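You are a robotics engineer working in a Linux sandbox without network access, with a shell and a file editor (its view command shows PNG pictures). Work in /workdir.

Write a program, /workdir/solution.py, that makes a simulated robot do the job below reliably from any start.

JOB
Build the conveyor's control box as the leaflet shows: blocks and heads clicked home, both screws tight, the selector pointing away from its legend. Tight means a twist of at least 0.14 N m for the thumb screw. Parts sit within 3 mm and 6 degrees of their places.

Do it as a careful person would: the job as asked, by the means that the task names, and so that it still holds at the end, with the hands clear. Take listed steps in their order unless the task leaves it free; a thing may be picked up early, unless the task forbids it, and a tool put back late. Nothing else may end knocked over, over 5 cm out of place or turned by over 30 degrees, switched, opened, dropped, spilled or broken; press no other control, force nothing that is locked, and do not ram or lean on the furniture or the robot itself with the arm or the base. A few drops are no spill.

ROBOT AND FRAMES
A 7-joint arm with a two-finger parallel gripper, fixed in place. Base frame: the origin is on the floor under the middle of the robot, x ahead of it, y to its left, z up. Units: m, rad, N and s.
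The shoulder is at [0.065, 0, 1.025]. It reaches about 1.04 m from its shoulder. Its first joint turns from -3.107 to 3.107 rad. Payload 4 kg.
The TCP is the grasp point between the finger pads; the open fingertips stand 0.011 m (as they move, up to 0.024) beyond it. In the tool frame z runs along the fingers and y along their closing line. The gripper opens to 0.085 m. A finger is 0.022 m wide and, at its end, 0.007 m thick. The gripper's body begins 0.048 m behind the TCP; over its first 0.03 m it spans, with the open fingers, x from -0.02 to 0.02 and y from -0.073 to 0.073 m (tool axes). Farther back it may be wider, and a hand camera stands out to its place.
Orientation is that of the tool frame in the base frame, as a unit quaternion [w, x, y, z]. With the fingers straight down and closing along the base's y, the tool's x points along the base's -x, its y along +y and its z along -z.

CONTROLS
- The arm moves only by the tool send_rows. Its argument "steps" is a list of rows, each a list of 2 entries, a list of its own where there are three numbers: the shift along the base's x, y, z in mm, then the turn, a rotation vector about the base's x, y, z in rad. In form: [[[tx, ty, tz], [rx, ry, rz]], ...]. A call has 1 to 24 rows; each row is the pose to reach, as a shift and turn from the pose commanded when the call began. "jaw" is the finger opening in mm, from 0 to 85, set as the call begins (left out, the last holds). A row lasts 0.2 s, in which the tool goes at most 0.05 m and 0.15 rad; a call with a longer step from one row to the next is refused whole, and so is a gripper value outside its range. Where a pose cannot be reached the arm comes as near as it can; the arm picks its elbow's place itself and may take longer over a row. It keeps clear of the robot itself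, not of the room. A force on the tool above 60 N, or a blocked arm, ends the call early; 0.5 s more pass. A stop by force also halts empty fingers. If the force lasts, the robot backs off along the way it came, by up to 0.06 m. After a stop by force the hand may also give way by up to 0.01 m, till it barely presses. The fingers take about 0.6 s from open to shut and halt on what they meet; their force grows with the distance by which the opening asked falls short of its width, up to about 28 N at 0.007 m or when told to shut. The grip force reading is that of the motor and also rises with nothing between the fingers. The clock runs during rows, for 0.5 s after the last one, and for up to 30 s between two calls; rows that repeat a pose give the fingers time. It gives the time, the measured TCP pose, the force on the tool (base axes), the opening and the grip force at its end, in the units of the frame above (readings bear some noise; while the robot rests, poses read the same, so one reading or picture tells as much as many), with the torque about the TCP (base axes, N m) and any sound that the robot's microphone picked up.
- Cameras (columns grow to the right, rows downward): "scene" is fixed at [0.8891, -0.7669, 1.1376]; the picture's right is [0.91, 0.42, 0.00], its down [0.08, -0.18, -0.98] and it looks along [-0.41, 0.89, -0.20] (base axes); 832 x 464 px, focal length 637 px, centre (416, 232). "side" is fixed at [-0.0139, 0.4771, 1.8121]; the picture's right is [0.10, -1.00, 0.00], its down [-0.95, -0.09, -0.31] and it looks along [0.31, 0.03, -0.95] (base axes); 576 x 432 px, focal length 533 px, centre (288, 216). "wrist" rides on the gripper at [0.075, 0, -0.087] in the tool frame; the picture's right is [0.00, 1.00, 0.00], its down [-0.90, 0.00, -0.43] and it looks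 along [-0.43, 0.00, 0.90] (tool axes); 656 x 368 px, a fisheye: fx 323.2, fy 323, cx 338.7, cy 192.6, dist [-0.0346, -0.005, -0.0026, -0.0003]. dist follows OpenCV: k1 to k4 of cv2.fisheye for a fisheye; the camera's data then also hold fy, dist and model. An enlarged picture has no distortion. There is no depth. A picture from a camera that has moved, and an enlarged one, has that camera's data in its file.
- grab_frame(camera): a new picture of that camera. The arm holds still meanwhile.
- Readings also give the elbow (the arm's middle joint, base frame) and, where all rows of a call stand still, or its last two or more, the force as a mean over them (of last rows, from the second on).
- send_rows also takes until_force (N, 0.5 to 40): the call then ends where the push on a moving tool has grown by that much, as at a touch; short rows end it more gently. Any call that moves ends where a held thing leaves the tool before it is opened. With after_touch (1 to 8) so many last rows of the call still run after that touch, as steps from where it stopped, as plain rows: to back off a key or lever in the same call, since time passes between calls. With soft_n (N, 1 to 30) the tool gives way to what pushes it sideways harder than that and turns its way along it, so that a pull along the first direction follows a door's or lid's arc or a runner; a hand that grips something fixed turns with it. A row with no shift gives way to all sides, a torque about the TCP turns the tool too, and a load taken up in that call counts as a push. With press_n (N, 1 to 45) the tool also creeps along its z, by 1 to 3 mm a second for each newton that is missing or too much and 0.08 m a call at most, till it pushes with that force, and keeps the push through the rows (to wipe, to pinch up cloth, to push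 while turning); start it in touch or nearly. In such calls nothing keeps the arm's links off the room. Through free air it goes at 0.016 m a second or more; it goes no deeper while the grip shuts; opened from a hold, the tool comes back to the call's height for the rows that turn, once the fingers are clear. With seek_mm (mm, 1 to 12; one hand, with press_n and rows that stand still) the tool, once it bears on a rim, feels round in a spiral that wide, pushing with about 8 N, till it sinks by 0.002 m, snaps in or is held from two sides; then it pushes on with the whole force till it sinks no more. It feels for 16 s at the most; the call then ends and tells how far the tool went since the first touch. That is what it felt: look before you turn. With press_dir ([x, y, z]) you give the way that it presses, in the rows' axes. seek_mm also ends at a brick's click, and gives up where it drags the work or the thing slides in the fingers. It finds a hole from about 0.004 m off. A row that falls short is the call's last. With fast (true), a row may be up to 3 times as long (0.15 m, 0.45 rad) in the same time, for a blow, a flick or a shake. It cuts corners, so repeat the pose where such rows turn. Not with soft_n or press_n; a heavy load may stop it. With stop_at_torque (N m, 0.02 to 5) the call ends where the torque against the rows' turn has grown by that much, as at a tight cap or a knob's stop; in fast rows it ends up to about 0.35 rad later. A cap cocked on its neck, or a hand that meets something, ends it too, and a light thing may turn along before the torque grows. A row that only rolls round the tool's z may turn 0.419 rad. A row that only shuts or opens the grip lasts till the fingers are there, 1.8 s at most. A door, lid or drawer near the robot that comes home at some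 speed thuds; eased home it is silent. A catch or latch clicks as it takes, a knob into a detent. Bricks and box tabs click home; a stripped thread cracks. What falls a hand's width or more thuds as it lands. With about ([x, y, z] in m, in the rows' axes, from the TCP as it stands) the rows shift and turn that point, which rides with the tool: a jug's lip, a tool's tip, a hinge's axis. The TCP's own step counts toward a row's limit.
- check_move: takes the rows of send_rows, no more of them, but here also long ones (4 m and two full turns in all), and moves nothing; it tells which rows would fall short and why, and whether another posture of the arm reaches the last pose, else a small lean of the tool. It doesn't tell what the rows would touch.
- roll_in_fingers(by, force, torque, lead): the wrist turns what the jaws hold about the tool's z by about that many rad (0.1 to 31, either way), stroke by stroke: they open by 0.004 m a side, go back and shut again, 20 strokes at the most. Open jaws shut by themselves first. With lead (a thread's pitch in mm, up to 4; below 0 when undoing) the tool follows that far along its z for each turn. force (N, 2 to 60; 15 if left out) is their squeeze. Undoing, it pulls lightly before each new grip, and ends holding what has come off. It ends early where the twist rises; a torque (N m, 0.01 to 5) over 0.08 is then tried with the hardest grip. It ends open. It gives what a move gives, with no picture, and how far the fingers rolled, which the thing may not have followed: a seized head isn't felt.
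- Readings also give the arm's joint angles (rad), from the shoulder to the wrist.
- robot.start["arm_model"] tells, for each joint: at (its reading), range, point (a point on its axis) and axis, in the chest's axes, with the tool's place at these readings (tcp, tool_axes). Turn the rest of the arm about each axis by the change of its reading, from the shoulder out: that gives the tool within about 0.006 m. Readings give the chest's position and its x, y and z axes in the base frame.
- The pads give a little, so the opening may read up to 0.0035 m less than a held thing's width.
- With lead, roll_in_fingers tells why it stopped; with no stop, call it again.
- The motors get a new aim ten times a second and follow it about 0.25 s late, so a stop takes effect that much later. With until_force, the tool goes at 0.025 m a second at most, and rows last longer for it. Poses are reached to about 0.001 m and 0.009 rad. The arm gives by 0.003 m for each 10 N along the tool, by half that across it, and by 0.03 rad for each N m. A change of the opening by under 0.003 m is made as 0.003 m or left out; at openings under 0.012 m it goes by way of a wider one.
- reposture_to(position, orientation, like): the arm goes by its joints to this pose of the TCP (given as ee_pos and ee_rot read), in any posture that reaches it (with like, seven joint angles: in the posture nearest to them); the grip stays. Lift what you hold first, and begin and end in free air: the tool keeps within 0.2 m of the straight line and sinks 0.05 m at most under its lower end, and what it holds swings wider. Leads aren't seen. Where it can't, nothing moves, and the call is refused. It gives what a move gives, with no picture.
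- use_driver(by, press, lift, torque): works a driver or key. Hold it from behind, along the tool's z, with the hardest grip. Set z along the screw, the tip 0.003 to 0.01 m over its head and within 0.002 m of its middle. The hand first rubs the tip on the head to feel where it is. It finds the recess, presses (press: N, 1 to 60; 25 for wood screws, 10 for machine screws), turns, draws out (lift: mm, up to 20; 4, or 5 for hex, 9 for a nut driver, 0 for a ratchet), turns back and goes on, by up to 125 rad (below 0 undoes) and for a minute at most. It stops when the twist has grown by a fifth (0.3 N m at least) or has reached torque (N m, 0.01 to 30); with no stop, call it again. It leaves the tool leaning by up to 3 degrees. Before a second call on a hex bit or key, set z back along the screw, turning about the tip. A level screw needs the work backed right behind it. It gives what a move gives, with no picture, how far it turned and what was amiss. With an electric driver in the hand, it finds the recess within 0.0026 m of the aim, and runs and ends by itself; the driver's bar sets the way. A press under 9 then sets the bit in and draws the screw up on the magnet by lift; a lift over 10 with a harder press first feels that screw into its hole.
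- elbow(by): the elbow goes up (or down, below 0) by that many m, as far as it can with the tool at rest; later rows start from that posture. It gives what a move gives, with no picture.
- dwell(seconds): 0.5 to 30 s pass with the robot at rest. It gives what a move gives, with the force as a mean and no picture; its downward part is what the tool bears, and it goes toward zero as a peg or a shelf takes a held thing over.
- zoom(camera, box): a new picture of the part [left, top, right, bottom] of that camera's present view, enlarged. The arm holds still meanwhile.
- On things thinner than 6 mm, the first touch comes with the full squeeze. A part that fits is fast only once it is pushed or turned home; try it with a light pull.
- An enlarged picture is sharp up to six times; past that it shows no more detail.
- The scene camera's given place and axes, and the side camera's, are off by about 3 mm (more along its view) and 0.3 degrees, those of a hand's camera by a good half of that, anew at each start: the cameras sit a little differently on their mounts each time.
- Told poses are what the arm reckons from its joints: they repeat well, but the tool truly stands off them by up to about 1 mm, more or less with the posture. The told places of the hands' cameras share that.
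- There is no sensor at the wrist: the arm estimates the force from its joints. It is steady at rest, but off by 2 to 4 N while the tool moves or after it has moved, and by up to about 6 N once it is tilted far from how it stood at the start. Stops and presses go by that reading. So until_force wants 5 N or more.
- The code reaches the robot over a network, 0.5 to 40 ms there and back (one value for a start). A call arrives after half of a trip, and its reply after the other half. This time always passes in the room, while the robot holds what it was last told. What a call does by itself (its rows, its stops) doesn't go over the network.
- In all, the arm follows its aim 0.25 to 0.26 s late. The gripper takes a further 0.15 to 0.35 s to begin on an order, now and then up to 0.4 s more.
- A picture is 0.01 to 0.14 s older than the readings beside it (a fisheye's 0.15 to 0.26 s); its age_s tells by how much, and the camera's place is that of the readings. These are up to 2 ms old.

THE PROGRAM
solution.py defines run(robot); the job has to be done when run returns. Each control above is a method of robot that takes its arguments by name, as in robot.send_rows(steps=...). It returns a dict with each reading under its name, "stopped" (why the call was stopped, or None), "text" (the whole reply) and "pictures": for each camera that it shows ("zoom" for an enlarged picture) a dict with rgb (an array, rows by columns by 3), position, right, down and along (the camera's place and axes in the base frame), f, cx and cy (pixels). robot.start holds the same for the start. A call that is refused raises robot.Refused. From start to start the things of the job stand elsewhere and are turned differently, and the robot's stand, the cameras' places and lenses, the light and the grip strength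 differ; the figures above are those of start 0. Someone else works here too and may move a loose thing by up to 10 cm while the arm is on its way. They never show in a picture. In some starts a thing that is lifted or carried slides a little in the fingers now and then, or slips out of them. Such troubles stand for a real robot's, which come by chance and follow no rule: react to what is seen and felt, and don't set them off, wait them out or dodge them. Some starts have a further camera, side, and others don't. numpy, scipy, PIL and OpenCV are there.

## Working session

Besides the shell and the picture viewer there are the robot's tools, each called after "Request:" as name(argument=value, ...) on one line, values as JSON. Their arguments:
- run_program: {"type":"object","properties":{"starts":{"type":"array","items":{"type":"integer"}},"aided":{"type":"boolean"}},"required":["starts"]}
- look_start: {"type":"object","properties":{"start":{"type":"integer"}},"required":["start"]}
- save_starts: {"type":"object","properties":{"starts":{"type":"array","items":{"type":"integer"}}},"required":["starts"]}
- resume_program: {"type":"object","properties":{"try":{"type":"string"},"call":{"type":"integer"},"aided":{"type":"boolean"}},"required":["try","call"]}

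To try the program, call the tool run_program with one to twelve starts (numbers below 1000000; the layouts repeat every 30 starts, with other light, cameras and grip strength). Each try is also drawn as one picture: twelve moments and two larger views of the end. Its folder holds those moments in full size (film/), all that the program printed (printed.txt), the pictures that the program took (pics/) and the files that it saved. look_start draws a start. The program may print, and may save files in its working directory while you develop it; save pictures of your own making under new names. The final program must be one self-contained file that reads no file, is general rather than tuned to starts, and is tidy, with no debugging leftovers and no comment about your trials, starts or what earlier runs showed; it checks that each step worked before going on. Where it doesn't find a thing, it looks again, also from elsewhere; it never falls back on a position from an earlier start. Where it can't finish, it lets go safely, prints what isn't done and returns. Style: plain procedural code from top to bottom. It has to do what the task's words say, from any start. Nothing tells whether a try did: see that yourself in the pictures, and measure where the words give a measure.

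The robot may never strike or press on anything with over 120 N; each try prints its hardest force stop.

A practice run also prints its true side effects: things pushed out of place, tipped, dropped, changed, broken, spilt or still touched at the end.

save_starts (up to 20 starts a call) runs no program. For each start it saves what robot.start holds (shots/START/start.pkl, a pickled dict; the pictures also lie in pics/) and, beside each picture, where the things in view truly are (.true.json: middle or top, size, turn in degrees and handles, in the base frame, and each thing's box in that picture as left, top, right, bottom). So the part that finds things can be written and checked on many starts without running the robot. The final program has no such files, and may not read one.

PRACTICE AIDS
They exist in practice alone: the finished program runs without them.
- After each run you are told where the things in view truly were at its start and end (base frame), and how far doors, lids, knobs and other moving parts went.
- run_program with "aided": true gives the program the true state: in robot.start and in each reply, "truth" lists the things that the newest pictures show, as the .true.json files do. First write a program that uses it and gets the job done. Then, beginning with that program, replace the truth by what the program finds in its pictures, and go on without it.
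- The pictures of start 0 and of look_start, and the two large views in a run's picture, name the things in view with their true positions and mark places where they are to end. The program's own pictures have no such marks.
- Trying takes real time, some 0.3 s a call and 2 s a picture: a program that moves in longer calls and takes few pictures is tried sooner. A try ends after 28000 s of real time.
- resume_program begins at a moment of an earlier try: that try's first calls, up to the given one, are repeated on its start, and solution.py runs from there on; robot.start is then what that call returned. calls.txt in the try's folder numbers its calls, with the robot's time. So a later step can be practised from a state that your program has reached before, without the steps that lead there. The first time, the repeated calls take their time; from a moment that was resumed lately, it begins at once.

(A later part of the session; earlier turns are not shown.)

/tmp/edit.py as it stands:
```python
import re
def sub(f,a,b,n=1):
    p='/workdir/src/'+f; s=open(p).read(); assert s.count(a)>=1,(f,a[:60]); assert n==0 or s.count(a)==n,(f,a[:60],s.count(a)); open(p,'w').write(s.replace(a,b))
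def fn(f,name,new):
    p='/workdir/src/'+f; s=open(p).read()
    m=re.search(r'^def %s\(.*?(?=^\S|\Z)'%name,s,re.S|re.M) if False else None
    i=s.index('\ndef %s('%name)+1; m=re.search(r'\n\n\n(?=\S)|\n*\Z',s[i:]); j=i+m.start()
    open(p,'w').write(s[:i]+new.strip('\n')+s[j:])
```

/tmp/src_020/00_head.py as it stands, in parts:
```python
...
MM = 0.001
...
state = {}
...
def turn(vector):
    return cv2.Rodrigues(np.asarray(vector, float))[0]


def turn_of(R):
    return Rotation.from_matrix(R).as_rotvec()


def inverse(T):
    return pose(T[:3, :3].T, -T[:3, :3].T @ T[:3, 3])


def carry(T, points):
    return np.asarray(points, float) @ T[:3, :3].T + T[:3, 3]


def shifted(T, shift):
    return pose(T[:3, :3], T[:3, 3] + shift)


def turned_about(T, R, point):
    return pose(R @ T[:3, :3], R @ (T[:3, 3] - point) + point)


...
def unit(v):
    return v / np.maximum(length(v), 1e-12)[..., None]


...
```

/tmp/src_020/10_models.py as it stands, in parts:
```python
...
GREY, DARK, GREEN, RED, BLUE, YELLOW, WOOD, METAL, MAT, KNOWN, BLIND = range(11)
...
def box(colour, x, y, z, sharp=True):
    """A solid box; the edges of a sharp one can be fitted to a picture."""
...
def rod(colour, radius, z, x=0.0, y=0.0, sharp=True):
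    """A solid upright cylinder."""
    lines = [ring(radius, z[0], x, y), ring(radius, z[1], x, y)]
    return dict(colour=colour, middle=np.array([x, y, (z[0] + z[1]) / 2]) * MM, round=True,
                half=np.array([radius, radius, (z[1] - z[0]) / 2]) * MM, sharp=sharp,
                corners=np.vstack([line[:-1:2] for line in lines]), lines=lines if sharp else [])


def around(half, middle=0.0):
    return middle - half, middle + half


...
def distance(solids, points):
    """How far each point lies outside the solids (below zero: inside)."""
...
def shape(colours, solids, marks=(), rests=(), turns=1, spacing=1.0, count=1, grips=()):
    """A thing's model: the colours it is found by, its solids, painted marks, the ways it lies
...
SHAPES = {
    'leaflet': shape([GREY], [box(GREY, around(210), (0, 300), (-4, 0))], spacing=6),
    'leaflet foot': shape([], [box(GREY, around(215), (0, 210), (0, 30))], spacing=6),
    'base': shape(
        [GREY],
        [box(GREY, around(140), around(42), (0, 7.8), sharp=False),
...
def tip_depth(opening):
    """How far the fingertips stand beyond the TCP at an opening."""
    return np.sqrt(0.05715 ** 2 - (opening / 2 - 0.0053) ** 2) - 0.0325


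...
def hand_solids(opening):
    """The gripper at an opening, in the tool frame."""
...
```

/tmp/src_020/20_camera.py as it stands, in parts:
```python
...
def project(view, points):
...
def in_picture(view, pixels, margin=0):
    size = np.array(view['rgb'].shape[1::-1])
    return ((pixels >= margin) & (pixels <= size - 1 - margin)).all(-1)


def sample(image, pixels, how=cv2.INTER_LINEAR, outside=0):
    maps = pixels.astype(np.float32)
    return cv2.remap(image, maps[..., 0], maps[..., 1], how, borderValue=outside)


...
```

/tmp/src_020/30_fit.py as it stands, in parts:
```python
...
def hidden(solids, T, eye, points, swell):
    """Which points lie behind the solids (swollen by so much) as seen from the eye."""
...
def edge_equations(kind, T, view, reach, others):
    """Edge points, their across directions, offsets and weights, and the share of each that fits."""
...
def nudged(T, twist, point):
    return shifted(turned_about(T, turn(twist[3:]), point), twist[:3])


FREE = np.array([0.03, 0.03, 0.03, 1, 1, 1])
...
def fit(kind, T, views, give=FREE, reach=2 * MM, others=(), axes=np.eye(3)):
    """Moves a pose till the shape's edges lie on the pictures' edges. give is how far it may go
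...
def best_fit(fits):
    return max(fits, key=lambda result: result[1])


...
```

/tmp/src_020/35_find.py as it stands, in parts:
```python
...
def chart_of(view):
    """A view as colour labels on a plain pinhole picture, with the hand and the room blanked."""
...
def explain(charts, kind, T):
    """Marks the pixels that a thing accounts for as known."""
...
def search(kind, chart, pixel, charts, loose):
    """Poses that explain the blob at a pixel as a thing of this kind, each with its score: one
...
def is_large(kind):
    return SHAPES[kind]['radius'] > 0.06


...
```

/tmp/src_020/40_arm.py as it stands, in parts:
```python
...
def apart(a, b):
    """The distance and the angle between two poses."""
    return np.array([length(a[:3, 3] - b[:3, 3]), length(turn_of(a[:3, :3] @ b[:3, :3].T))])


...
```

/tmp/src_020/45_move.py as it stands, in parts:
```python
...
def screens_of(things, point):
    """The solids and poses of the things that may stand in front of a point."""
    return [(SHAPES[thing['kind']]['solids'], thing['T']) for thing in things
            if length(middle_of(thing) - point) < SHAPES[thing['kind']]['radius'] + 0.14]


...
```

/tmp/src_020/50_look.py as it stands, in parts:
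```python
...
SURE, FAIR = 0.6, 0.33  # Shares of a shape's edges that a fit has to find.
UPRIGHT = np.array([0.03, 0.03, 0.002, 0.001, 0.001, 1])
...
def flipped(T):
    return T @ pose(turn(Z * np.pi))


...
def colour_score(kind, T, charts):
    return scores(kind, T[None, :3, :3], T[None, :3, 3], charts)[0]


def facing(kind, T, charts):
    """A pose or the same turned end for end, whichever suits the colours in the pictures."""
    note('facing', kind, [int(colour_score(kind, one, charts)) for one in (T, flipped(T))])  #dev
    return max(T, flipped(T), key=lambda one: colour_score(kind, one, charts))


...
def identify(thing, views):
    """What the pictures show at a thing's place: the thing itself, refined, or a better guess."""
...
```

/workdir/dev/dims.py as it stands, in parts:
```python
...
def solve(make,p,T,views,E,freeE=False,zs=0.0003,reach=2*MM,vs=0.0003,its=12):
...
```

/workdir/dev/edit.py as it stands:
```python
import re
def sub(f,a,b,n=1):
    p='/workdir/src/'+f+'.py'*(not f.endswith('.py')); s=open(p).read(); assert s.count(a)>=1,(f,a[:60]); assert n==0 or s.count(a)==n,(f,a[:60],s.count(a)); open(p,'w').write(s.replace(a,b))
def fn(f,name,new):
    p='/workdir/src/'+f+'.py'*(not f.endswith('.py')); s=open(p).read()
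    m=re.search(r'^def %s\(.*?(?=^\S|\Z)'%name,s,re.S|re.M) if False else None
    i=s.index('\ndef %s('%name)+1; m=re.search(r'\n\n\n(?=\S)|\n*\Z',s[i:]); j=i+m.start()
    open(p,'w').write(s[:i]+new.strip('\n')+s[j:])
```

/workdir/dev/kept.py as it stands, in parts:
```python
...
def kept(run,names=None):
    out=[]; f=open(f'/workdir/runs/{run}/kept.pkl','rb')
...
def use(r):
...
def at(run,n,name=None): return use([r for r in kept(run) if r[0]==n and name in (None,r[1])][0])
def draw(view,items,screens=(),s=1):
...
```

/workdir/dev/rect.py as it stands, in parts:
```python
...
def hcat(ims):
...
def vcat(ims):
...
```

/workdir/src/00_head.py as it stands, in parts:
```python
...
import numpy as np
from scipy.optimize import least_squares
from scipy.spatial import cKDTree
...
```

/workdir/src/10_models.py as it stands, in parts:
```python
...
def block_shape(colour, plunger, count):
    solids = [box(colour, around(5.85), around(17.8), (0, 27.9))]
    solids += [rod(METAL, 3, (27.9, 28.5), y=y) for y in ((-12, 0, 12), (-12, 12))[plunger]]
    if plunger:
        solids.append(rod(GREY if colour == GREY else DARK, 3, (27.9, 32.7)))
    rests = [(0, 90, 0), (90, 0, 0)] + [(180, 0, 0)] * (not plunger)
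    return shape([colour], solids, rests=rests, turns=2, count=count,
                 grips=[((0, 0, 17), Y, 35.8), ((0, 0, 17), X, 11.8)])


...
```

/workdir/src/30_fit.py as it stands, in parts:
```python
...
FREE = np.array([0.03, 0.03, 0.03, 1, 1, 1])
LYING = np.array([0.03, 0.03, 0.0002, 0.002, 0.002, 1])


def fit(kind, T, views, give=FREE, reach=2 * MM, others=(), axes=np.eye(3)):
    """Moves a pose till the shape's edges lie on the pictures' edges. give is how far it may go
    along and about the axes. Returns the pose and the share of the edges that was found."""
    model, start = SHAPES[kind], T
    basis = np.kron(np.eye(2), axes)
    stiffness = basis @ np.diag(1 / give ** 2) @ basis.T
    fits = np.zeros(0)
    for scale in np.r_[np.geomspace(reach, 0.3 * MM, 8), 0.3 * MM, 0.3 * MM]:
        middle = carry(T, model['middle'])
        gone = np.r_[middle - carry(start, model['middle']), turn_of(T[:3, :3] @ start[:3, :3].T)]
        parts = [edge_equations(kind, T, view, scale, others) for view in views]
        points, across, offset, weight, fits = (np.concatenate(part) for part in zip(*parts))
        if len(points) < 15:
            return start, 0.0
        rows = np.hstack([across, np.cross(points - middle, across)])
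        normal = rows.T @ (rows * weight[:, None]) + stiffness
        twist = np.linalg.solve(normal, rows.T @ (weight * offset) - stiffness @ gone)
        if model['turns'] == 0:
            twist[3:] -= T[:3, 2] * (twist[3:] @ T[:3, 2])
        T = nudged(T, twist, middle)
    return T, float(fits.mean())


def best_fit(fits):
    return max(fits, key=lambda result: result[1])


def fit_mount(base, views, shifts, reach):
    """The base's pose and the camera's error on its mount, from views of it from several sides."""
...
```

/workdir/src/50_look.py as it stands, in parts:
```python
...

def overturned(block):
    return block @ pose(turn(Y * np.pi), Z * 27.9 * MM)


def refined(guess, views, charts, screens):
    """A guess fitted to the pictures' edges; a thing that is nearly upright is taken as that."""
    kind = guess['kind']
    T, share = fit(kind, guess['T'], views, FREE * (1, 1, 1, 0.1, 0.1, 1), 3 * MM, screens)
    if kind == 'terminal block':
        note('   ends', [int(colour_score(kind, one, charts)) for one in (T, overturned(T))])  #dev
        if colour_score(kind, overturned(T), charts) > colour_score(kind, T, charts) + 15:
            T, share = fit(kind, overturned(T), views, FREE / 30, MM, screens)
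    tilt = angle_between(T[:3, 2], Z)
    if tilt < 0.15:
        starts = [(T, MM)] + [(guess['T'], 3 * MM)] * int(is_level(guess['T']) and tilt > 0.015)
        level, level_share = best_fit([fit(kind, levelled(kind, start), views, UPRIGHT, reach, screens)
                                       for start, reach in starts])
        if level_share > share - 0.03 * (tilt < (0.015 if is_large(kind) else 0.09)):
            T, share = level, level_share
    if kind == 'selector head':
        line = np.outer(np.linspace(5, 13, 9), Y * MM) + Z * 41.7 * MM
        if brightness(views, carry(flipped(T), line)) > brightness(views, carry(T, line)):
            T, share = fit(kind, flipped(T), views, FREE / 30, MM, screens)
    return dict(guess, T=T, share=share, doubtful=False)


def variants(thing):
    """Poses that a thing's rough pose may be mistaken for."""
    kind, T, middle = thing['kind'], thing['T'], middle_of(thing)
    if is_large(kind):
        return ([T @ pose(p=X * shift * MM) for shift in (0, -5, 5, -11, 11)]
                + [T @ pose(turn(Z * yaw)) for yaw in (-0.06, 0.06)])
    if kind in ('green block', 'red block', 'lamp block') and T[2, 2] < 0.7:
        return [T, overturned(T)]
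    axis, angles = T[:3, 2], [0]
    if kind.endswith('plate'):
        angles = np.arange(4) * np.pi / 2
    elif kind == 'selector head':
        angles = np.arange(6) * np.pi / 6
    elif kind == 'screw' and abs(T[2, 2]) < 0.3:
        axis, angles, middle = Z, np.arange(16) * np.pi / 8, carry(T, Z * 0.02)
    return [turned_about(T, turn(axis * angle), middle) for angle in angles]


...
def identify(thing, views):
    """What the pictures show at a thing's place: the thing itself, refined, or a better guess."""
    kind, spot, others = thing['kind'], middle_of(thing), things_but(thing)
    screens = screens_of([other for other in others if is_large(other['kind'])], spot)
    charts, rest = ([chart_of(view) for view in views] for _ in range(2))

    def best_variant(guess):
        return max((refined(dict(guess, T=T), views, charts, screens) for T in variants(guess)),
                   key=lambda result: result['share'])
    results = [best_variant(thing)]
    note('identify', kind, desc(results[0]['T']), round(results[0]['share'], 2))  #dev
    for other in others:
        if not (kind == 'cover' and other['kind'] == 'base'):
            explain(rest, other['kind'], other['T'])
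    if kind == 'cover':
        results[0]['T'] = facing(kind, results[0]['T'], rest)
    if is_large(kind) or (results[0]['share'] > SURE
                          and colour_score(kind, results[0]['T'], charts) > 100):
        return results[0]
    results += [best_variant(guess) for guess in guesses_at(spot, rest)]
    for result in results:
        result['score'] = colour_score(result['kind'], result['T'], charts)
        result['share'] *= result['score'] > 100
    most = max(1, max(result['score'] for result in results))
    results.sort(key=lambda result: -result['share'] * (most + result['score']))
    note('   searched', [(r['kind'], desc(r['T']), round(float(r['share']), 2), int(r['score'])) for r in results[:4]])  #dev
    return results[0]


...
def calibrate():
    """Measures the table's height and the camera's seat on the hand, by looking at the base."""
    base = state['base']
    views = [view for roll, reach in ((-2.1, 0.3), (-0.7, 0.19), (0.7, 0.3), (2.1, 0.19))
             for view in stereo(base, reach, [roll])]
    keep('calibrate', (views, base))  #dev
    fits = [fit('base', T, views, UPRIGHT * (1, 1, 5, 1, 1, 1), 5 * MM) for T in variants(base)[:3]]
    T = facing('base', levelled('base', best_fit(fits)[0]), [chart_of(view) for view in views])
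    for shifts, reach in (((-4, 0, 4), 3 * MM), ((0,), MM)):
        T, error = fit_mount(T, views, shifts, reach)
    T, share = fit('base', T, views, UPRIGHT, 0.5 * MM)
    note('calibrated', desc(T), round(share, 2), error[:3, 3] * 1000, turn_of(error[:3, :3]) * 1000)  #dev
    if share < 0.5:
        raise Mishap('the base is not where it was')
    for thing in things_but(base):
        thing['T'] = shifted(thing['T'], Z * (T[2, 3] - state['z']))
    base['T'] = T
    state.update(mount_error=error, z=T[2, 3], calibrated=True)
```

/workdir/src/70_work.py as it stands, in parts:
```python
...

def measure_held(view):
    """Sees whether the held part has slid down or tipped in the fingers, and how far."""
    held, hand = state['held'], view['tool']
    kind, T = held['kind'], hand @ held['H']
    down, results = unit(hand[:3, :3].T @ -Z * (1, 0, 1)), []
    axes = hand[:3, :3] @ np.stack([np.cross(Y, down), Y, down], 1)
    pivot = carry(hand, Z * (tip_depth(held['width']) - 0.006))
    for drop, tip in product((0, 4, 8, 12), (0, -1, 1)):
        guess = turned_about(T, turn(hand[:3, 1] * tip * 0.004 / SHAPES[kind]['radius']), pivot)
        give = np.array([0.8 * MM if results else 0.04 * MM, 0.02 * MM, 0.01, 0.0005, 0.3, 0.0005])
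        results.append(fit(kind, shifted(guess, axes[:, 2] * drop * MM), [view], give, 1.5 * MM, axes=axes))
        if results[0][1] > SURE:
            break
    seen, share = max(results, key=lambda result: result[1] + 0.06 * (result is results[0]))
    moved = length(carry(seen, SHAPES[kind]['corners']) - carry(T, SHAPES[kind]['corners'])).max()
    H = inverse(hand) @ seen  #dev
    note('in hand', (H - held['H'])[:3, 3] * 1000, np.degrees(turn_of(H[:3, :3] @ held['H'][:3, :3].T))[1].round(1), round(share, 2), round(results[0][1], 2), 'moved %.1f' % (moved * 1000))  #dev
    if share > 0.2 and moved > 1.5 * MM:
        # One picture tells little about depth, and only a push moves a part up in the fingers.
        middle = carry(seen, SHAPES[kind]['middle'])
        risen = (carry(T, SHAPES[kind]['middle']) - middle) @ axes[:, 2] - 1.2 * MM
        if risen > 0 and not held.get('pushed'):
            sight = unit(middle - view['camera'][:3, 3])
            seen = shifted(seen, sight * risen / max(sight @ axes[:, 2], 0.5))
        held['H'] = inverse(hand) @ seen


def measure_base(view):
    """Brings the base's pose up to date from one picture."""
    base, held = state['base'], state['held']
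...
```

View /tmp/a.png

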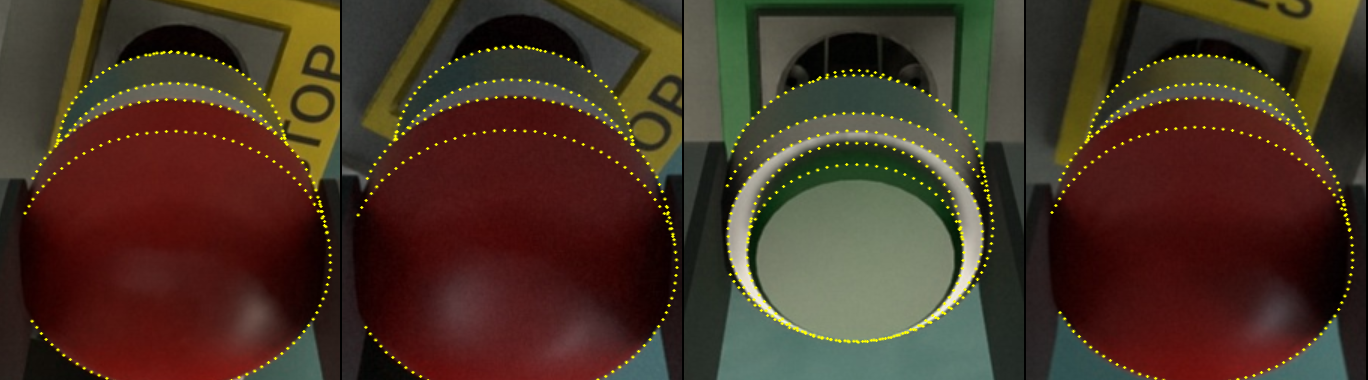

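```bash
cd /workdir; export OPENBLAS_NUM_THREADS=1; cat > /tmp/d2.py <<'E'
exec(open('/workdir/dev/kept.py').read())
import glob,re
def note(*a): pass
out=[]
for run in sys.argv[2:]:
    log=open(f'/workdir/runs/{run}/log.txt').read().splitlines()
    for r in kept(run,['held']):
        n=r[0]; i=[k for k,l in enumerate(log) if l.startswith(f'{n} in hand')][0]
        if not any('gripped' in l for l in [l for l in log[:i] if 'gripped' in l or 'in hand' in l][-1:]): continue
        view,held,base=use(r); kind=held['kind']; hand=view['tool']; T=hand@held['H']
        give=np.array([2*MM,1*MM,2*MM,0.02,0.3,0.3 if kind=='selector head' else 0.02])
        fits=[fit(kind,T,[view],give,reach*MM,axes=hand[:3,:3]) for reach in (1.5,2.5)]
        fits+=[fit(kind,shifted(T,hand[:3,:3]@(x*MM,y*MM,z*MM)),[view],give,1*MM,axes=hand[:3,:3]) for x in (-1.5,0,1.5) for y in (-1,0,1) for z in (0,3,6)]
        rows=[]
        for F,s in fits:
            H=inverse(hand)@F; m=SHAPES[kind]['middle']
            rows.append(np.r_[(carry(H,m)-carry(held['H'],m))*1000,np.degrees(turn_of(H[:3,:3]@held['H'][:3,:3].T)),s])
        j=i
        while j<len(log) and not re.search('====|gripped|MISHAP',log[j]): j+=1
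        out.append((run,n,kind,held['width'],np.array(rows),log[i:j]))
pickle.dump(out,open(sys.argv[1],'wb'))
E
R=($(cd runs; ls -d 020_*)); python3 /tmp/d2.py /tmp/h1.pkl ${R[@]:0:6} & python3 /tmp/d2.py /tmp/h2.pkl ${R[@]:6}; wait
cat > /tmp/d3.py <<'E'
import pickle,numpy as np,re,collections
np.set_printoptions(precision=1,suppress=True,linewidth=200)
out=pickle.load(open('/tmp/h1.pkl','rb'))+pickle.load(open('/tmp/h2.pkl','rb'))
by=collections.defaultdict(list); ys=collections.defaultdict(list)
for run,n,kind,w,rows,log in out:
    b=rows[rows[:,6].argmax()]; k=kind.split()[-1]+(' %.0f'%(w*1000) if 'block' in kind else '') if 'head' not in kind else kind
    by[k].append(np.r_[b,rows[0,6]>b[6]-0.04,rows[1,6]>b[6]-0.04]); ys[run].append((kind[-4:],b[1]))
for k,v in by.items():
    v=np.array(v); print(k,len(v),'median',np.median(v,0)[:7].round(2).tolist(),'mad',(1.48*np.median(abs(v-np.median(v,0)),0))[:7].round(2).tolist(),'single ok',v[:,7:].mean(0).round(2).tolist())
for r,v in ys.items(): print(r[4:],' '.join('%s%.1f'%(k[0],y) for k,y in v))
E
python3 /tmp/d3.py
```

```text
block 36 87 median [-0.98, -0.54, 1.07, 0.02, 0.37, -0.0, 0.79] mad [0.93, 0.58, 1.21, 0.16, 0.81, 0.1, 0.04] single ok [0.83, 0.84]
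cover 21 median [-0.16, -0.64, -0.06, 0.02, -0.14, -0.08, 0.69] mad [0.55, 0.39, 0.26, 0.36, 0.12, 0.13, 0.03] single ok [0.86, 0.9]
screw 24 median [-0.2, -0.22, 0.26, -0.16, -0.07, -0.0, 0.86] mad [0.42, 0.89, 0.39, 0.37, 0.31, 0.0, 0.02] single ok [1.0, 1.0]
plate 48 median [-0.02, -0.22, -0.15, -0.03, -0.21, 0.06, 0.8] mad [0.81, 0.86, 0.28, 0.11, 0.37, 0.15, 0.03] single ok [0.75, 0.58]
button head 13 median [-0.07, -0.66, 0.36, -0.08, -0.42, -0.0, 0.82] mad [0.62, 0.56, 0.3, 0.1, 0.36, 0.0, 0.03] single ok [0.85, 0.85]
selector head 11 median [0.1, 0.09, -0.06, 0.01, -0.06, -0.07, 0.76] mad [1.25, 0.74, 0.14, 0.17, 0.24, 1.68, 0.01] single ok [0.82, 0.82]
mushroom head 14 median [0.11, -0.21, -0.14, 0.1, 0.36, -0.0, 0.82] mad [0.26, 0.85, 0.36, 0.14, 0.19, 0.0, 0.03] single ok [1.0, 1.0]
block 12 3 median [-0.69, -0.91, 0.68, -0.02, -0.06, 0.14, 0.86] mad [1.1, 0.21, 1.0, 0.03, 0.63, 0.15, 0.02] single ok [0.67, 0.67]
start11 l-0.9 l-0.9 l-1.0 l-0.6 l-0.7 l0.7 l0.6 o-0.6 c-0.9 c-0.8 l0.6 l0.4 l-0.5 l-0.7 h-0.9 h-0.6 h-0.9
start12 l-0.6 l-0.7 l-0.9 l-0.5 l-0.7 l-0.7 l-0.7 o-0.4 c-0.7 c-0.7 l-0.5 l-0.7 l-0.9 l-0.7 h-1.0 h0.2 h-1.1
start13 l0.8 l0.8 l0.8 l0.3 l-0.5 l-0.5 l-0.5 l-0.6 o0.9 c0.5 c0.4 l0.4 l0.7 l0.5 l-0.5 h-0.8 h0.3 h-0.5 h0.1
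start14 l-0.1 l-0.3 l-0.1 l-0.2 l-0.4 l-0.2 l-0.2 o-0.7 o0.3 c0.4 c0.6 l0.5 l0.4 l0.7 l0.3 l0.2 h0.4 h-0.2 h0.1
start15 l-1.1 l-1.2 l-1.0 l-1.2 l-1.1 l-1.1 l-0.9 o-1.3 c-1.1 c-1.2 l-0.9 l-1.1 l-1.1 l-0.8 h-0.7 h-0.7 h0.1 h-1.0
start16 l-0.4 l-0.6 l-1.1 l-0.7 l-0.3 l-0.4 l-0.7 l-0.4 l-0.9 l-0.1 o-0.6 c-1.0 c-0.9 l0.1 l0.2 l-0.8 l-0.2 h-0.9 h-0.4 h-0.8
start17 l0.3 l-0.8 l-0.9 l-0.7 l-0.5 l-0.8 l-0.7 l-0.5 o0.3 c-0.2 c0.2 l0.2 l-0.8 l-0.2 l0.5 h0.2 h-0.6 h-0.2
start20 l0.6 l1.0 l0.7 l0.6 l0.7 l0.9 l0.8 o0.8 c0.5 c0.6 l0.7 l-0.9 l0.1 l-0.8 h0.2 h0.8 h0.5
start21 l0.7 l0.3 l0.1 l0.1 l0.4 l0.3 l0.0 o0.9 c0.0 c-0.5 l0.1 l0.0 l0.2 l0.2
start49 l-0.8 l-0.6 l0.8 l0.5 l0.3 l0.7 l0.9 l0.6 o0.8 c0.4 c-0.2 l0.7 l-1.1 l0.6 l-0.8 h0.2 h0.1 h0.5
start6 l-1.0 l-0.7 l-0.9 l-0.9 l-1.0 l-0.7 l-0.9 o0.5 o-0.9 o-0.7 o-0.8 o-0.9 o-0.7 o0.7 o-0.9 c-0.2 c-0.1 l-0.8 l-0.6 l0.6 h0.1 h0.3 h-0.2
start8 l-0.9 l-1.4 l-1.2 l-0.9 l-1.0 l-0.9 l-1.3 o-1.1 o-0.8 c-0.6 c-0.7 l-1.0 l-1.2 l-0.8 l-1.0 h-0.7 h0.7 h-0.7 h0.4 h0.4 h-0.4
```

```bash
cd /workdir; export OPENBLAS_NUM_THREADS=1; cat > /tmp/e1.py <<'E'
exec(open('/workdir/dev/edit.py').read())
sub('00_head','from scipy.optimize','from scipy.linalg import block_diag\nfrom scipy.optimize')
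sub('30_fit',"LYING = np.array([0.03, 0.03, 0.0002, 0.002, 0.002, 1])\n","LYING = np.array([0.03, 0.03, 0.0002, 0.002, 0.002, 1])\nPOSE_ERROR = 0.35 * MM\n")
fn('30_fit','fit','''
def fit(kind, T, views, give=FREE, reach=2 * MM, others=(), axes=np.eye(3)):
    """Moves a pose till the shape's edges lie on the pictures' edges. give is how far it may go
    along and about the axes. As the arm's told poses err, the shape may slip a little in each view
    but the last. Returns the pose and the share of the edges that was found."""
    model, start, slips = SHAPES[kind], T, np.zeros((len(views), 3))
    basis = np.kron(np.eye(2), axes)
    stiffness = block_diag(basis @ np.diag(1 / give ** 2) @ basis.T,
                           np.eye(slips.size - 3) / POSE_ERROR ** 2)
    for scale in np.r_[np.geomspace(reach, 0.3 * MM, 8), 0.3 * MM, 0.3 * MM]:
        middle = carry(T, model['middle'])
        gone = np.r_[middle - carry(start, model['middle']),
                     turn_of(T[:3, :3] @ start[:3, :3].T), slips[:-1].ravel()]
        parts = [edge_equations(kind, shifted(T, slip), view, scale, others)
                 for view, slip in zip(views, slips)]
        points, across, offset, weight, fits = (np.concatenate(part) for part in zip(*parts))
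        if len(points) < 15:
            return start, 0.0
        rows = np.hstack([across, np.cross(points - middle, across),
                          block_diag(*(part[1] for part in parts))[:, :-3]])
        normal = rows.T @ (rows * weight[:, None]) + stiffness
        step = np.linalg.solve(normal, rows.T @ (weight * offset) - stiffness @ gone)
        if model['turns'] == 0:
            step[3:6] -= T[:3, 2] * (step[3:6] @ T[:3, 2])
        T = nudged(T, step[:6], middle)
        slips[:-1] = np.clip(slips[:-1] + step[6:].reshape(-1, 3), -2 * MM, 2 * MM)
    return T, float(fits.mean())
''')
fn('70_work','measure_held','''
def measure_held(view):
    """Sees how the held part sits in the fingers. One picture tells little about depth, so the
    part counts as slid along the fingers only where that fits clearly better."""
    held, hand = state['held'], view['tool']
    kind, T = held['kind'], hand @ held['H']
    down = unit(hand[:3, :3].T @ -Z * (1, 0, 1))
    axes = hand[:3, :3] @ np.stack([np.cross(Y, down), Y, down], 1)
    pivot = carry(hand, Z * (tip_depth(held['width']) - 0.006))
    spin = 0.3 if kind == 'selector head' else 0.01

    def best_from(shifts, tips, give, reach):
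        return best_fit(
            fit(kind, shifted(turned_about(T, turn(axes[:, 1] * tip), pivot), axes @ shift * MM),
                [view], np.r_[give, 0.01, 0.3, spin], reach, axes=axes)
            for shift, tip in product(shifts, np.array(tips) * MM / SHAPES[kind]['radius']))
    seen, share = best_from(product((-1.3, 0, 1.3), (-0.8, 0.8), [0]), [0], (2 * MM, MM, 0.1 * MM), MM)
    first = share  #dev
    if share < 0.77:
        slid = best_from(product([0], (-0.7, 0.7), (-3, 0, 3, 6, 9, 12)), (-4, 0, 4),
                         (0.4 * MM, MM, 0.01), 1.5 * MM)
        if slid[1] > share + 0.05:
            seen, share = slid
    H = inverse(hand) @ seen  #dev
    state['last'] = np.r_[(carry(H, SHAPES[kind]['middle']) - carry(held['H'], SHAPES[kind]['middle'])) * 1000, np.degrees(turn_of(H[:3, :3] @ held['H'][:3, :3].T)), share, first]  #dev
    note('in hand', state['last'][:3].round(1), state['last'][3:6].round(1), round(share, 2), round(first, 2))  #dev
    if share > FAIR:
        held['H'] = inverse(hand) @ seen
''')
E
python3 /tmp/e1.py; cat > /tmp/d4.py <<'E'
exec(open('/workdir/dev/kept.py').read())
import glob,re
def note(*a): pass
out=[]
for run in sys.argv[2:]:
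    log=open(f'/workdir/runs/{run}/log.txt').read().splitlines()
    for r in kept(run,['held']):
        n=r[0]; i=[k for k,l in enumerate(log) if l.startswith(f'{n} in hand')][0]
        first=any('gripped' in l for l in [l for l in log[:i] if 'gripped' in l or 'in hand' in l][-1:])
        view,held,base=use(r); state['held']=held; t=time.time(); measure_held(view)
        j=i+1
        while j<len(log) and not re.search('====|gripped|MISHAP|in hand',log[j]): j+=1
        out.append((run,n,held['kind'],first,state['last'],log[i:j],time.time()-t))
pickle.dump(out,open(sys.argv[1],'wb'))
E
R=($(cd runs; ls -d 020_*)); python3 /tmp/d4.py /tmp/g1.pkl ${R[@]:0:6} & python3 /tmp/d4.py /tmp/g2.pkl ${R[@]:6}; wait
cat > /tmp/d5.py <<'E'
import pickle,numpy as np,re,collections
np.set_printoptions(precision=1,suppress=True,linewidth=200)
out=pickle.load(open('/tmp/g1.pkl','rb'))+pickle.load(open('/tmp/g2.pkl','rb'))
by=collections.defaultdict(list)
for run,n,kind,first,b,log,t in out:
    if first: by[kind.split()[-1] if 'head' not in kind else kind].append(np.r_[b,t])
for k,v in by.items():
    v=np.array(v); print(k,len(v),'median',np.median(v,0).round(2).tolist(),'mad',(1.48*np.median(abs(v-np.median(v,0)),0))[:7].round(2).tolist())
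for run,n,kind,first,b,log,t in out:
    if first and (b[6]>b[7] or b[6]<0.65 or abs(b[0])>1.6):
        pr=[re.search(r'\[\s*(\S+)\s+(\S+)\s+(\S+)\s*\]',l).group(3)[:4]+('!' if l.endswith(' 1') else '') for l in log if 'pressed' in l or ' touch' in l]
        print(run[9:],n,kind[:3]+kind[-2:],b[:6],'%.2f %.2f'%tuple(b[6:]),'| was',re.sub(r'\s+',' ',log[0].split('hand')[1].split('moved')[0]),'|',*pr)
E
python3 /tmp/d5.py | sed 's/  */ /g'
```

```text
block 90 median [-0.17, -0.55, 0.0, -0.01, -0.28, -0.0, 0.76, 0.75, 2.61] mad [0.67, 0.56, 0.0, 0.06, 1.01, 0.03, 0.05]
cover 21 median [-0.19, -0.55, -0.0, 0.03, -0.07, -0.09, 0.68, 0.67, 2.65] mad [0.44, 0.52, 0.01, 0.1, 0.14, 0.09, 0.04]
screw 24 median [-0.01, -0.22, 0.0, -0.04, -0.12, 0.0, 0.84, 0.84, 0.36] mad [0.39, 1.02, 0.0, 0.08, 0.3, 0.0, 0.03]
plate 48 median [0.02, -0.23, 0.0, -0.01, -0.24, 0.04, 0.79, 0.79, 0.56] mad [0.7, 0.89, 0.01, 0.05, 0.5, 0.11, 0.03]
button head 13 median [-0.03, -0.65, 0.0, -0.03, -0.26, -0.0, 0.8, 0.8, 0.51] mad [0.42, 0.57, 0.01, 0.05, 0.47, 0.0, 0.04]
selector head 11 median [0.01, 0.07, -0.0, -0.0, -0.11, -0.11, 0.76, 0.76, 3.91] mad [1.19, 0.69, 0.0, 0.05, 0.26, 0.62, 0.02]
mushroom head 14 median [0.12, -0.23, -0.0, 0.03, 0.43, 0.0, 0.81, 0.8, 0.42] mad [0.39, 0.86, 0.01, 0.06, 0.21, 0.0, 0.05]
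11 59 greck [-0.3 -0.9 2. 0. 0.5 0. ] 0.79 0.71 | was [ 0.16 -0. 1.45] 0.6 0.52 0.52 | -0.4 -1.7!
11 80 lamck [-0.3 -0.9 2. -0. 0.9 0.1] 0.79 0.73 | was [ 0.2 -0. 1.51] 0.7 0.56 0.56 | -0.9 -2.0!
11 148 redck [-0.4 -0.7 1.2 0.1 0.1 -0. ] 0.80 0.74 | was [ 0.01 -0. 0.58] 0.0 0.57 0.57 | 0.47 -0.3!
12 87 lamck [ 0.3 -0.5 0. 0.1 -0.6 -0.1] 0.64 0.64 | was [-0.12 -0. 0.4 ] -0.4 0.55 0.55 | 0.77 -0.6!
12 202 terck [-1.8 -0.9 0. 0.1 1.9 -0. ] 0.73 0.73 | was [-0.3 0. -2.43] -1.2 0.58 0.58 | 2.4 1.!
12 541 selad [ 2.3 0.3 -0. -0. -0.3 4.1] 0.75 0.75 | was [0.67 0. 3.61] 0.6 0.54 0.42 |
14 78 lamck [-0.1 -0.3 0. 0. 1.5 0. ] 0.64 0.64 | was [ 0.41 -0. -0.02] 1.5 0.6 0.6 | 0.83 -0.0!
14 219 cover [-0. -0.6 4.2 0. -0.1 -0. ] 0.41 0.29 | was [0.02 0. 2.14] 0.0 0.29 0.29 | 4.7
14 277 cover [ 0.4 0.2 -0. -0.1 -0.3 0. ] 0.61 0.61 | was [-0.26 0. 0.21] -0.5 0.54 0.54 | -0.3
15 84 lamck [-1.6 -1.1 0. -0. -0.1 -0. ] 0.69 0.69 | was [-0.35 -0. -2.35] -1.2 0.5 0.5 | 3.38 -0.0!
15 192 terck [-0.3 -0.8 0. -0. -1.1 0. ] 0.62 0.62 | was [-0.42 0. -0.24] -1.7 0.47 0.47 | 1.09 0.09!
16 80 lamck [-0.3 -0.7 2.1 0. 0.4 -0. ] 0.73 0.63 | was [ 0.02 -0. 1.69] 0.1 0.59 0.59 | -0.0 -1.4!
16 127 greck [-0. -0.6 3.9 -0. 0.9 -0. ] 0.76 0.59 | was [-0.29 -0. 4.65] 1.1 0.56 0.36 |
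16 149 greck [ 0.3 -0.1 1.6 -0. 0.7 -0. ] 0.75 0.67 | was [ 0.28 -0. 2. ] 1.0 0.75 0.75 | -1.2 -2.!
16 309 redck [-0. -0.3 1.6 0.1 0.4 0. ] 0.78 0.70 | was [ 0.16 -0. 1.61] 0.6 0.66 0.66 | -0.0 -1.5!
16 329 terck [-1.5 -0.9 5.7 -0. 0.3 0. ] 0.86 0.58 | was [ 0.83 -0. 1.8 ] 4.4 0.32 0.32 | 5.
16 353 terck [ 0.7 -0.1 3.1 0. 1.6 -0. ] 0.73 0.59 | was [ 0.95 -0. 3.3 ] 1.8 0.73 0.38 |
16 378 cover [ 2.6 -0.5 0. 0. -0. -0. ] 0.62 0.62 | was [ 1.14 -0. 1.61] 2.2 0.34 0.34 | 2.58
16 822 musad [ 0.1 -0.8 3.1 -0.1 0.6 -0. ] 0.82 0.62 | was [-0.01 -0. 3.12] -0.0 0.44 0.44 |
20 223 cover [-0.7 0.7 -0. -0. 0.4 -0.1] 0.63 0.63 | was [0.82 0. 0.34] 1.6 0.34 0.34 | 1.3
20 542 yelte [-1.8 -0.8 0. -0. -0.3 0. ] 0.80 0.80 | was [-0.11 -0. -1.1 ] -3.3 0.43 0.43 |
20 569 butad [-0. 0.2 1.3 -0. -0.6 -0. ] 0.83 0.75 | was [-0.16 0. 1.19] -0.7 0.79 0.79 | 7.51 1.61!
21 158 redck [-0.2 0.5 1.7 -0. -0.5 0.1] 0.85 0.74 | was [-0.03 0. 1.2 ] -0.1 0.6 0.6 | 0.73 -0.1!
21 234 cover [-0. 0.9 0. -0. 0.1 0.2] 0.63 0.63 | was [-0.06 -0. 2.87] -0.2 0.35 0.25 | -2.6
21 445 grete [-0.1 0.2 -1.6 -0.1 0.2 0.2] 0.74 0.68 | was [ 0.53 0. -1.67] 3.4 0.63 0.57 |
49 126 greck [-0. 0.6 2.5 -0. 1.7 -0. ] 0.78 0.72 | was [0.5 0. 2.43] 1.8 0.61 0.61 | -1.3 -2.8!
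49 212 terck [ 1.9 0.6 0.5 -0. -0.5 0. ] 0.76 0.76 | was [-1.11 0. 5.48] 0.8 0.65 0.42 |
49 671 selad [-1.6 0.1 0. -0. -0.1 -0.4] 0.75 0.75 | was [ 0.11 -0. -1.7 ] 0.3 0.54 0.54 | 11.0 2.07!
6 103 greck [-0.2 -1. 1.2 -0.1 0.4 0.1] 0.80 0.75 | was [ 0.12 -0. 0.92] 0.4 0.53 0.53 | 1.73 0.73!
6 199 terck [-0.7 -0.9 1.5 0.1 0. -0. ] 0.79 0.69 | was [0.01 0. 0.22] 0.0 0.54 0.54 | 1.56 0.46!
6 229 cover [-0.2 0.3 1. -0.1 0.5 -0.3] 0.71 0.57 | was [0.31 0. 0.97] 0.6 0.64 0.64 | 0.1
8 89 lamck [-0.2 -1.4 1.6 -0.1 0.3 0. ] 0.76 0.67 | was [ 0.16 -0. 1.13] 0.3 0.46 0.46 | 0.95 -0.1!
8 116 greck [-0.3 -1.1 4.5 -0.1 -1. 0. ] 0.73 0.63 | was [1.53 0. 1.43] 5.4 0.47 0.47 |
8 160 redck [-0. -1. 1.6 -0. 0.4 0. ] 0.83 0.74 | was [ 0.18 -0. 1.47] 0.6 0.58 0.58 | 1.22 -1.8!
8 540 yelte [-1.9 -0.7 -0. -0.2 -0. 0.3] 0.61 0.61 | was [-0.08 -0. -1.03] -2.4 0.35 0.35 | 0.11 0.1
```

```bash
cd /workdir; cat > /tmp/d1.py <<'E'
exec(open('/workdir/dev/kept.py').read())
ims=[]
for run,n in (('11',59),('21',158),('16',149),('8',160)):
    view,held,base=at('020_start'+run,n,'held'); kind=held['kind']; hand=view['tool']; T=hand@held['H']
    give=np.array([3*MM,1*MM,0.05*MM,0.01,0.3,0.01])
    fits=[fit(kind,shifted(T,hand[:3,:3]@(x*MM,y*MM,0)),[view],give,1*MM,axes=hand[:3,:3]) for x in (-1.3,0,1.3) for y in (-.8,.8)]
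    F,s=best_fit(fits); H=inverse(hand)@F; m=SHAPES[kind]['middle']
    print(run,n,(carry(H,m)-carry(held['H'],m))*1000,np.degrees(turn_of(H[:3,:3]@held['H'][:3,:3].T)),round(s,2))
    u,v=np.int32(project(view,carry(F,m))); view['rgb']=np.uint8(255*(view['rgb']/255.)**0.6)
    im=draw(view,[(kind,F)],s=2.2); u,v=int(u*2.2),int(v*2.2)
    ims.append(im[max(0,v-190):v+190,max(0,u-270):u+270])
cv2.imwrite('/tmp/a.png',vcat([hcat(ims[:2]),hcat(ims[2:])]))
E
OPENBLAS_NUM_THREADS=1 python3 /tmp/d1.py
```

```text
11 59 [ 0.888 -0.853  0.001] [-0.028  0.065 -0.009] 0.7
21 158 [0.901 0.589 0.002] [-0.036 -1.149  0.033] 0.74
16 149 [ 1.134 -0.194  0.001] [ 0.013  0.44  -0.03 ] 0.68
8 160 [ 1.03  -0.963  0.001] [-0.044 -0.308 -0.006] 0.74
```

View /tmp/a.png

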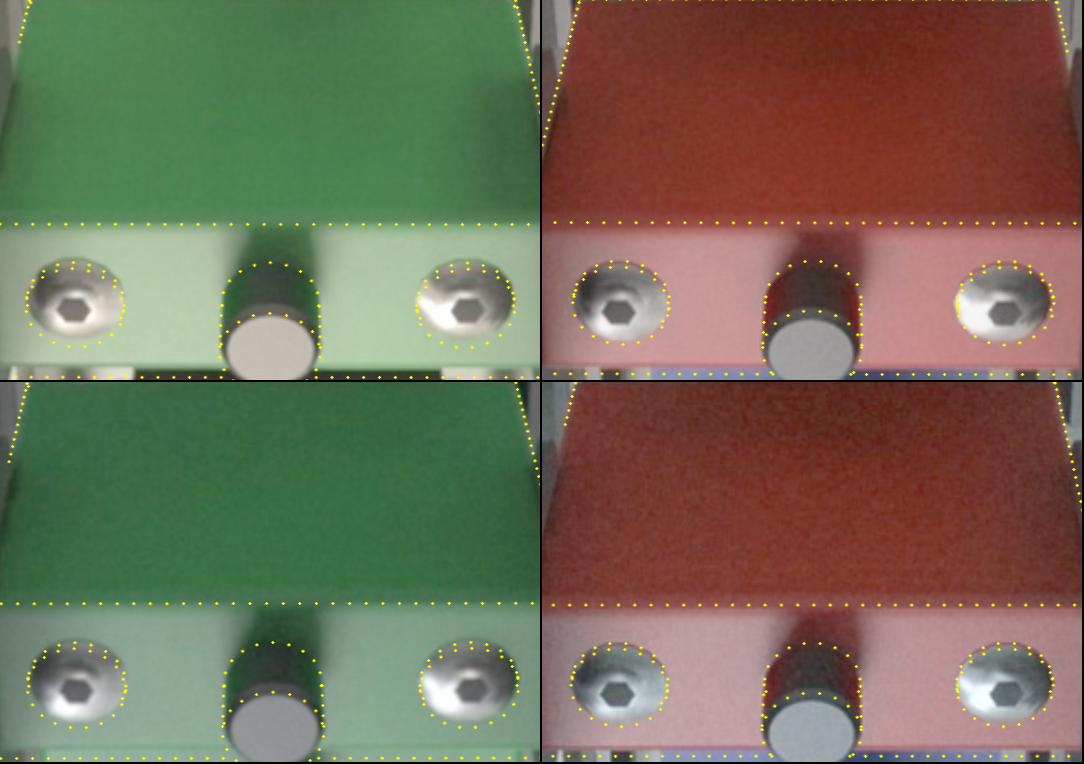

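```bash
cd /workdir; export OPENBLAS_NUM_THREADS=1; cat > /tmp/d6.py <<'E'
exec(open('/workdir/dev/kept.py').read())
import glob,re
def note(*a): pass
H=[];I=[]
for run in ('11','21','16','8','13','17'):
    rs=kept('020_start'+run,['held','inspect'])
    for r in [r for r in rs if r[1]=='held' and r[2][1]['kind'] in('green block','red block')][:4]:
        view,held,base=use(r); state['held']=held; measure_held(view)
        if abs(state['last'][2])<2.8:
            H.append((view,view['tool']@shifted(held['H'],-np.array([-0.56/0.83,0,1])*state['last'][2]*MM)))
    for r in [r for r in rs if r[1]=='inspect' and r[2][1]['kind'] in('green block','red block')][:3]:
        views,thing,others=use(r); state['things']=others+[thing]; res=identify(thing,views)
        if res['share']>0.6: I.append((views,res['T'],screens_of([o for o in others if is_large(o['kind'])],res['T'][:3,3])))
print(len(H),len(I))
def model(hx,hy,z0,z1,sr,sh,pr,ph,sy):
    solids=[box(GREEN,around(hx),around(hy),(z0,z1))]+[rod(METAL,sr,(z1,sh),y=y) for y in (-sy,sy)]+[rod(DARK,pr,(z1,ph))]
    SHAPES['b']=shape([GREEN],solids,turns=2)
def score(p):
    model(*p); a=[];d=[]
    for v,T in H:
        a.append(fit('b',T,[v],np.array([3*MM,1*MM,0.05*MM,0.01,0.3,0.01]),0.7*MM,axes=v['tool'][:3,:3])[1])
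    b=[fit('b',T,views,FREE,0.6*MM,sc)[1] for views,T,sc in I]
    return np.mean(a),np.mean(b)
def depth(p):
    model(*p); d=[]
    for v,T in H:
        F=fit('b',T,[v],np.array([9*MM,1*MM,9*MM,0.01,0.3,0.01]),1*MM,axes=v['tool'][:3,:3])[0]; d.append((inverse(v['tool'])@F-inverse(v['tool'])@T)[2,3]*1000)
    return np.mean(d),np.std(d)
p=np.array([5.85,17.8,0,27.9,3,28.5,3,32.7,12.]); best=score(p); print(best,depth(p))
for rnd in range(2):
  for i in (0,1,3,5,7,4,6,2,8):
    for s in (-1,1):
        moved=False
        while True:
            q=p.copy(); q[i]+=s*(0.15 if i not in (5,7) else 0.25)
            if q[5]<q[3]+0.1: break
            r=score(q)
            if sum(r)>sum(best)+0.002: p,best,moved=q,r,True
            else: break
        if moved: break
  print(p,np.round(best,3),depth(p),flush=True)
E
timeout 570 python3 /tmp/d6.py
```

```text
22 17
(np.float64(0.7429435810226104), np.float64(0.8337451203192098)) (np.float64(1.2132172111948887), np.float64(1.186851978396281))
[ 5.7  17.65  0.   28.35  3.   28.5   3.   32.7  12.  ] [0.786 0.838] (np.float64(0.8550827310651395), np.float64(1.1282926571130931))
[ 5.7  17.65  0.   28.35  3.   28.5   3.   32.7  12.  ] [0.786 0.838] (np.float64(0.8550827310651395), np.float64(1.1282926571130931))
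```

```bash
cd /workdir; export OPENBLAS_NUM_THREADS=1; cat > /tmp/e2.py <<'E'
exec(open('/workdir/dev/edit.py').read())
sub('10_models',"box(colour, around(5.85), around(17.8), (0, 27.9))]","box(colour, around(5.7), around(17.7), (0, 28))]")
sub('10_models',"rod(METAL, 3, (27.9, 28.5), y=y)","rod(METAL, 3, (28, 28.5), y=y)")
sub('10_models',"3, (27.9, 32.7)))","3, (28, 32.7)))")
sub('50_look',"Z * 27.9 * MM","Z * 28 * MM")
sub('70_work','''    if share < 0.77:
        slid = best_from(product([0], (-0.7, 0.7), (-3, 0, 3, 6, 9, 12)), (-4, 0, 4),
                         (0.4 * MM, MM, 0.01), 1.5 * MM)
        if slid[1] > share + 0.05:
            seen, share = slid
''','''    if share < 0.72:
        slid, slid_share = best_from(product([0], (-0.7, 0.7), range(-3, 13, 3)), (-4, 0, 4),
                                     ((0.15 if 'block' in kind else 1) * MM, MM, 0.01), 1.5 * MM)
        if slid_share > share + max(0.04, 0.15 - 25 * apart(slid, T)[0]):
            seen, share = slid, slid_share
''')
# cover facing
sub('50_look','''def overturned(block):''','''def gland_score(T, views):
    """How much the pictures show the cover's dark gland where this pose has it."""
    points, score = carry(T, np.array(list(product(range(113, 130, 2), (-4, 0, 4), [28]))) * MM), 0
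    for view in views:
        eye, pixels = view['camera'][:3, 3], project(view, points)
        shown = (in_picture(view, pixels)
                 & ~hidden(SHAPES['cover']['solids'][1:], T, eye, points, 2 * MM)
                 & ~hidden(hand_solids(view['gap']), view['tool'], eye, points, 2 * MM))
        colours = sample(cv2.blur(view['rgb'], (3, 3)), pixels[None])[0]
        red, green, _ = ((colours + 8.0) / (state['mat colour'] + 8)).T
        score += np.where(red > 1.19 * green, np.clip(6.8 - 10 * green, -1, 1), -1)[shown].sum()
    return score


def overturned(block):''')
sub('50_look','''    for other in others:
        if not (kind == 'cover' and other['kind'] == 'base'):
            explain(rest, other['kind'], other['T'])
    if kind == 'cover':
        results[0]['T'] = facing(kind, results[0]['T'], rest)
    if is_large(kind) or (results[0]['share'] > SURE
                          and colour_score(kind, results[0]['T'], charts) > 100):
        return results[0]
''','''    T = results[0]['T']
    if kind == 'cover': note('   gland', gland_score(T, views), gland_score(flipped(T), views))  #dev
    if kind == 'cover' and gland_score(flipped(T), views) > gland_score(T, views) + 8:
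        return dict(results[0], T=flipped(T))
    if is_large(kind) or results[0]['share'] > SURE and colour_score(kind, T, charts) > 100:
        return results[0]
    rest = [chart_of(view) for view in views]
    for other in others:
        explain(rest, other['kind'], other['T'])
''')
sub('50_look',"    charts, rest = ([chart_of(view) for view in views] for _ in range(2))\n","    charts = [chart_of(view) for view in views]\n")
sub('50_look','''    return dict(guess, T=T, share=share, doubtful=False)''','''    if kind.endswith('plate'):
        for solids, place in screens:
            share *= (distance(solids, carry(inverse(place) @ T, SHAPES[kind]['cloud'])) > -3 * MM).mean()
    return dict(guess, T=T, share=share, doubtful=False)''')
sub('50_look','''    T, share = fit('base', T, views, UPRIGHT, 0.5 * MM)
''','''    share = fit('base', T, views, UPRIGHT, 0.5 * MM)[1]
''')
E
python3 /tmp/e2.py; cat > /tmp/d7.py <<'E'
exec(open('/workdir/dev/kept.py').read())
import glob,re
LOG=[]
def note(*a): LOG.append(' '.join(map(str,a)))
out=[]
for run in sys.argv[2:]:
    log=open(f'/workdir/runs/{run}/log.txt').read().splitlines()
    for r in kept(run,['inspect']):
        n=r[0]; views,thing,others=use(r)
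        if not views: continue
        state['things']=others+[thing]; state['base']=others[0]; del LOG[:]; t=time.time()
        res=identify(thing,views)
        out.append((run,n,thing['kind'],{k:res[k] for k in('kind','T','share')},list(LOG),[l for l in log if l.startswith(f'{n} ')],time.time()-t))
pickle.dump(out,open(sys.argv[1],'wb'))
E
R=($(cd runs; ls -d 020_*)); python3 /tmp/d7.py /tmp/i1.pkl ${R[@]:0:6} & python3 /tmp/d7.py /tmp/i2.pkl ${R[@]:6}; wait
```

```text
Still running in the background as job /tmp/bash_jobs.1000/b32745102ac7 (pid 6992).
```

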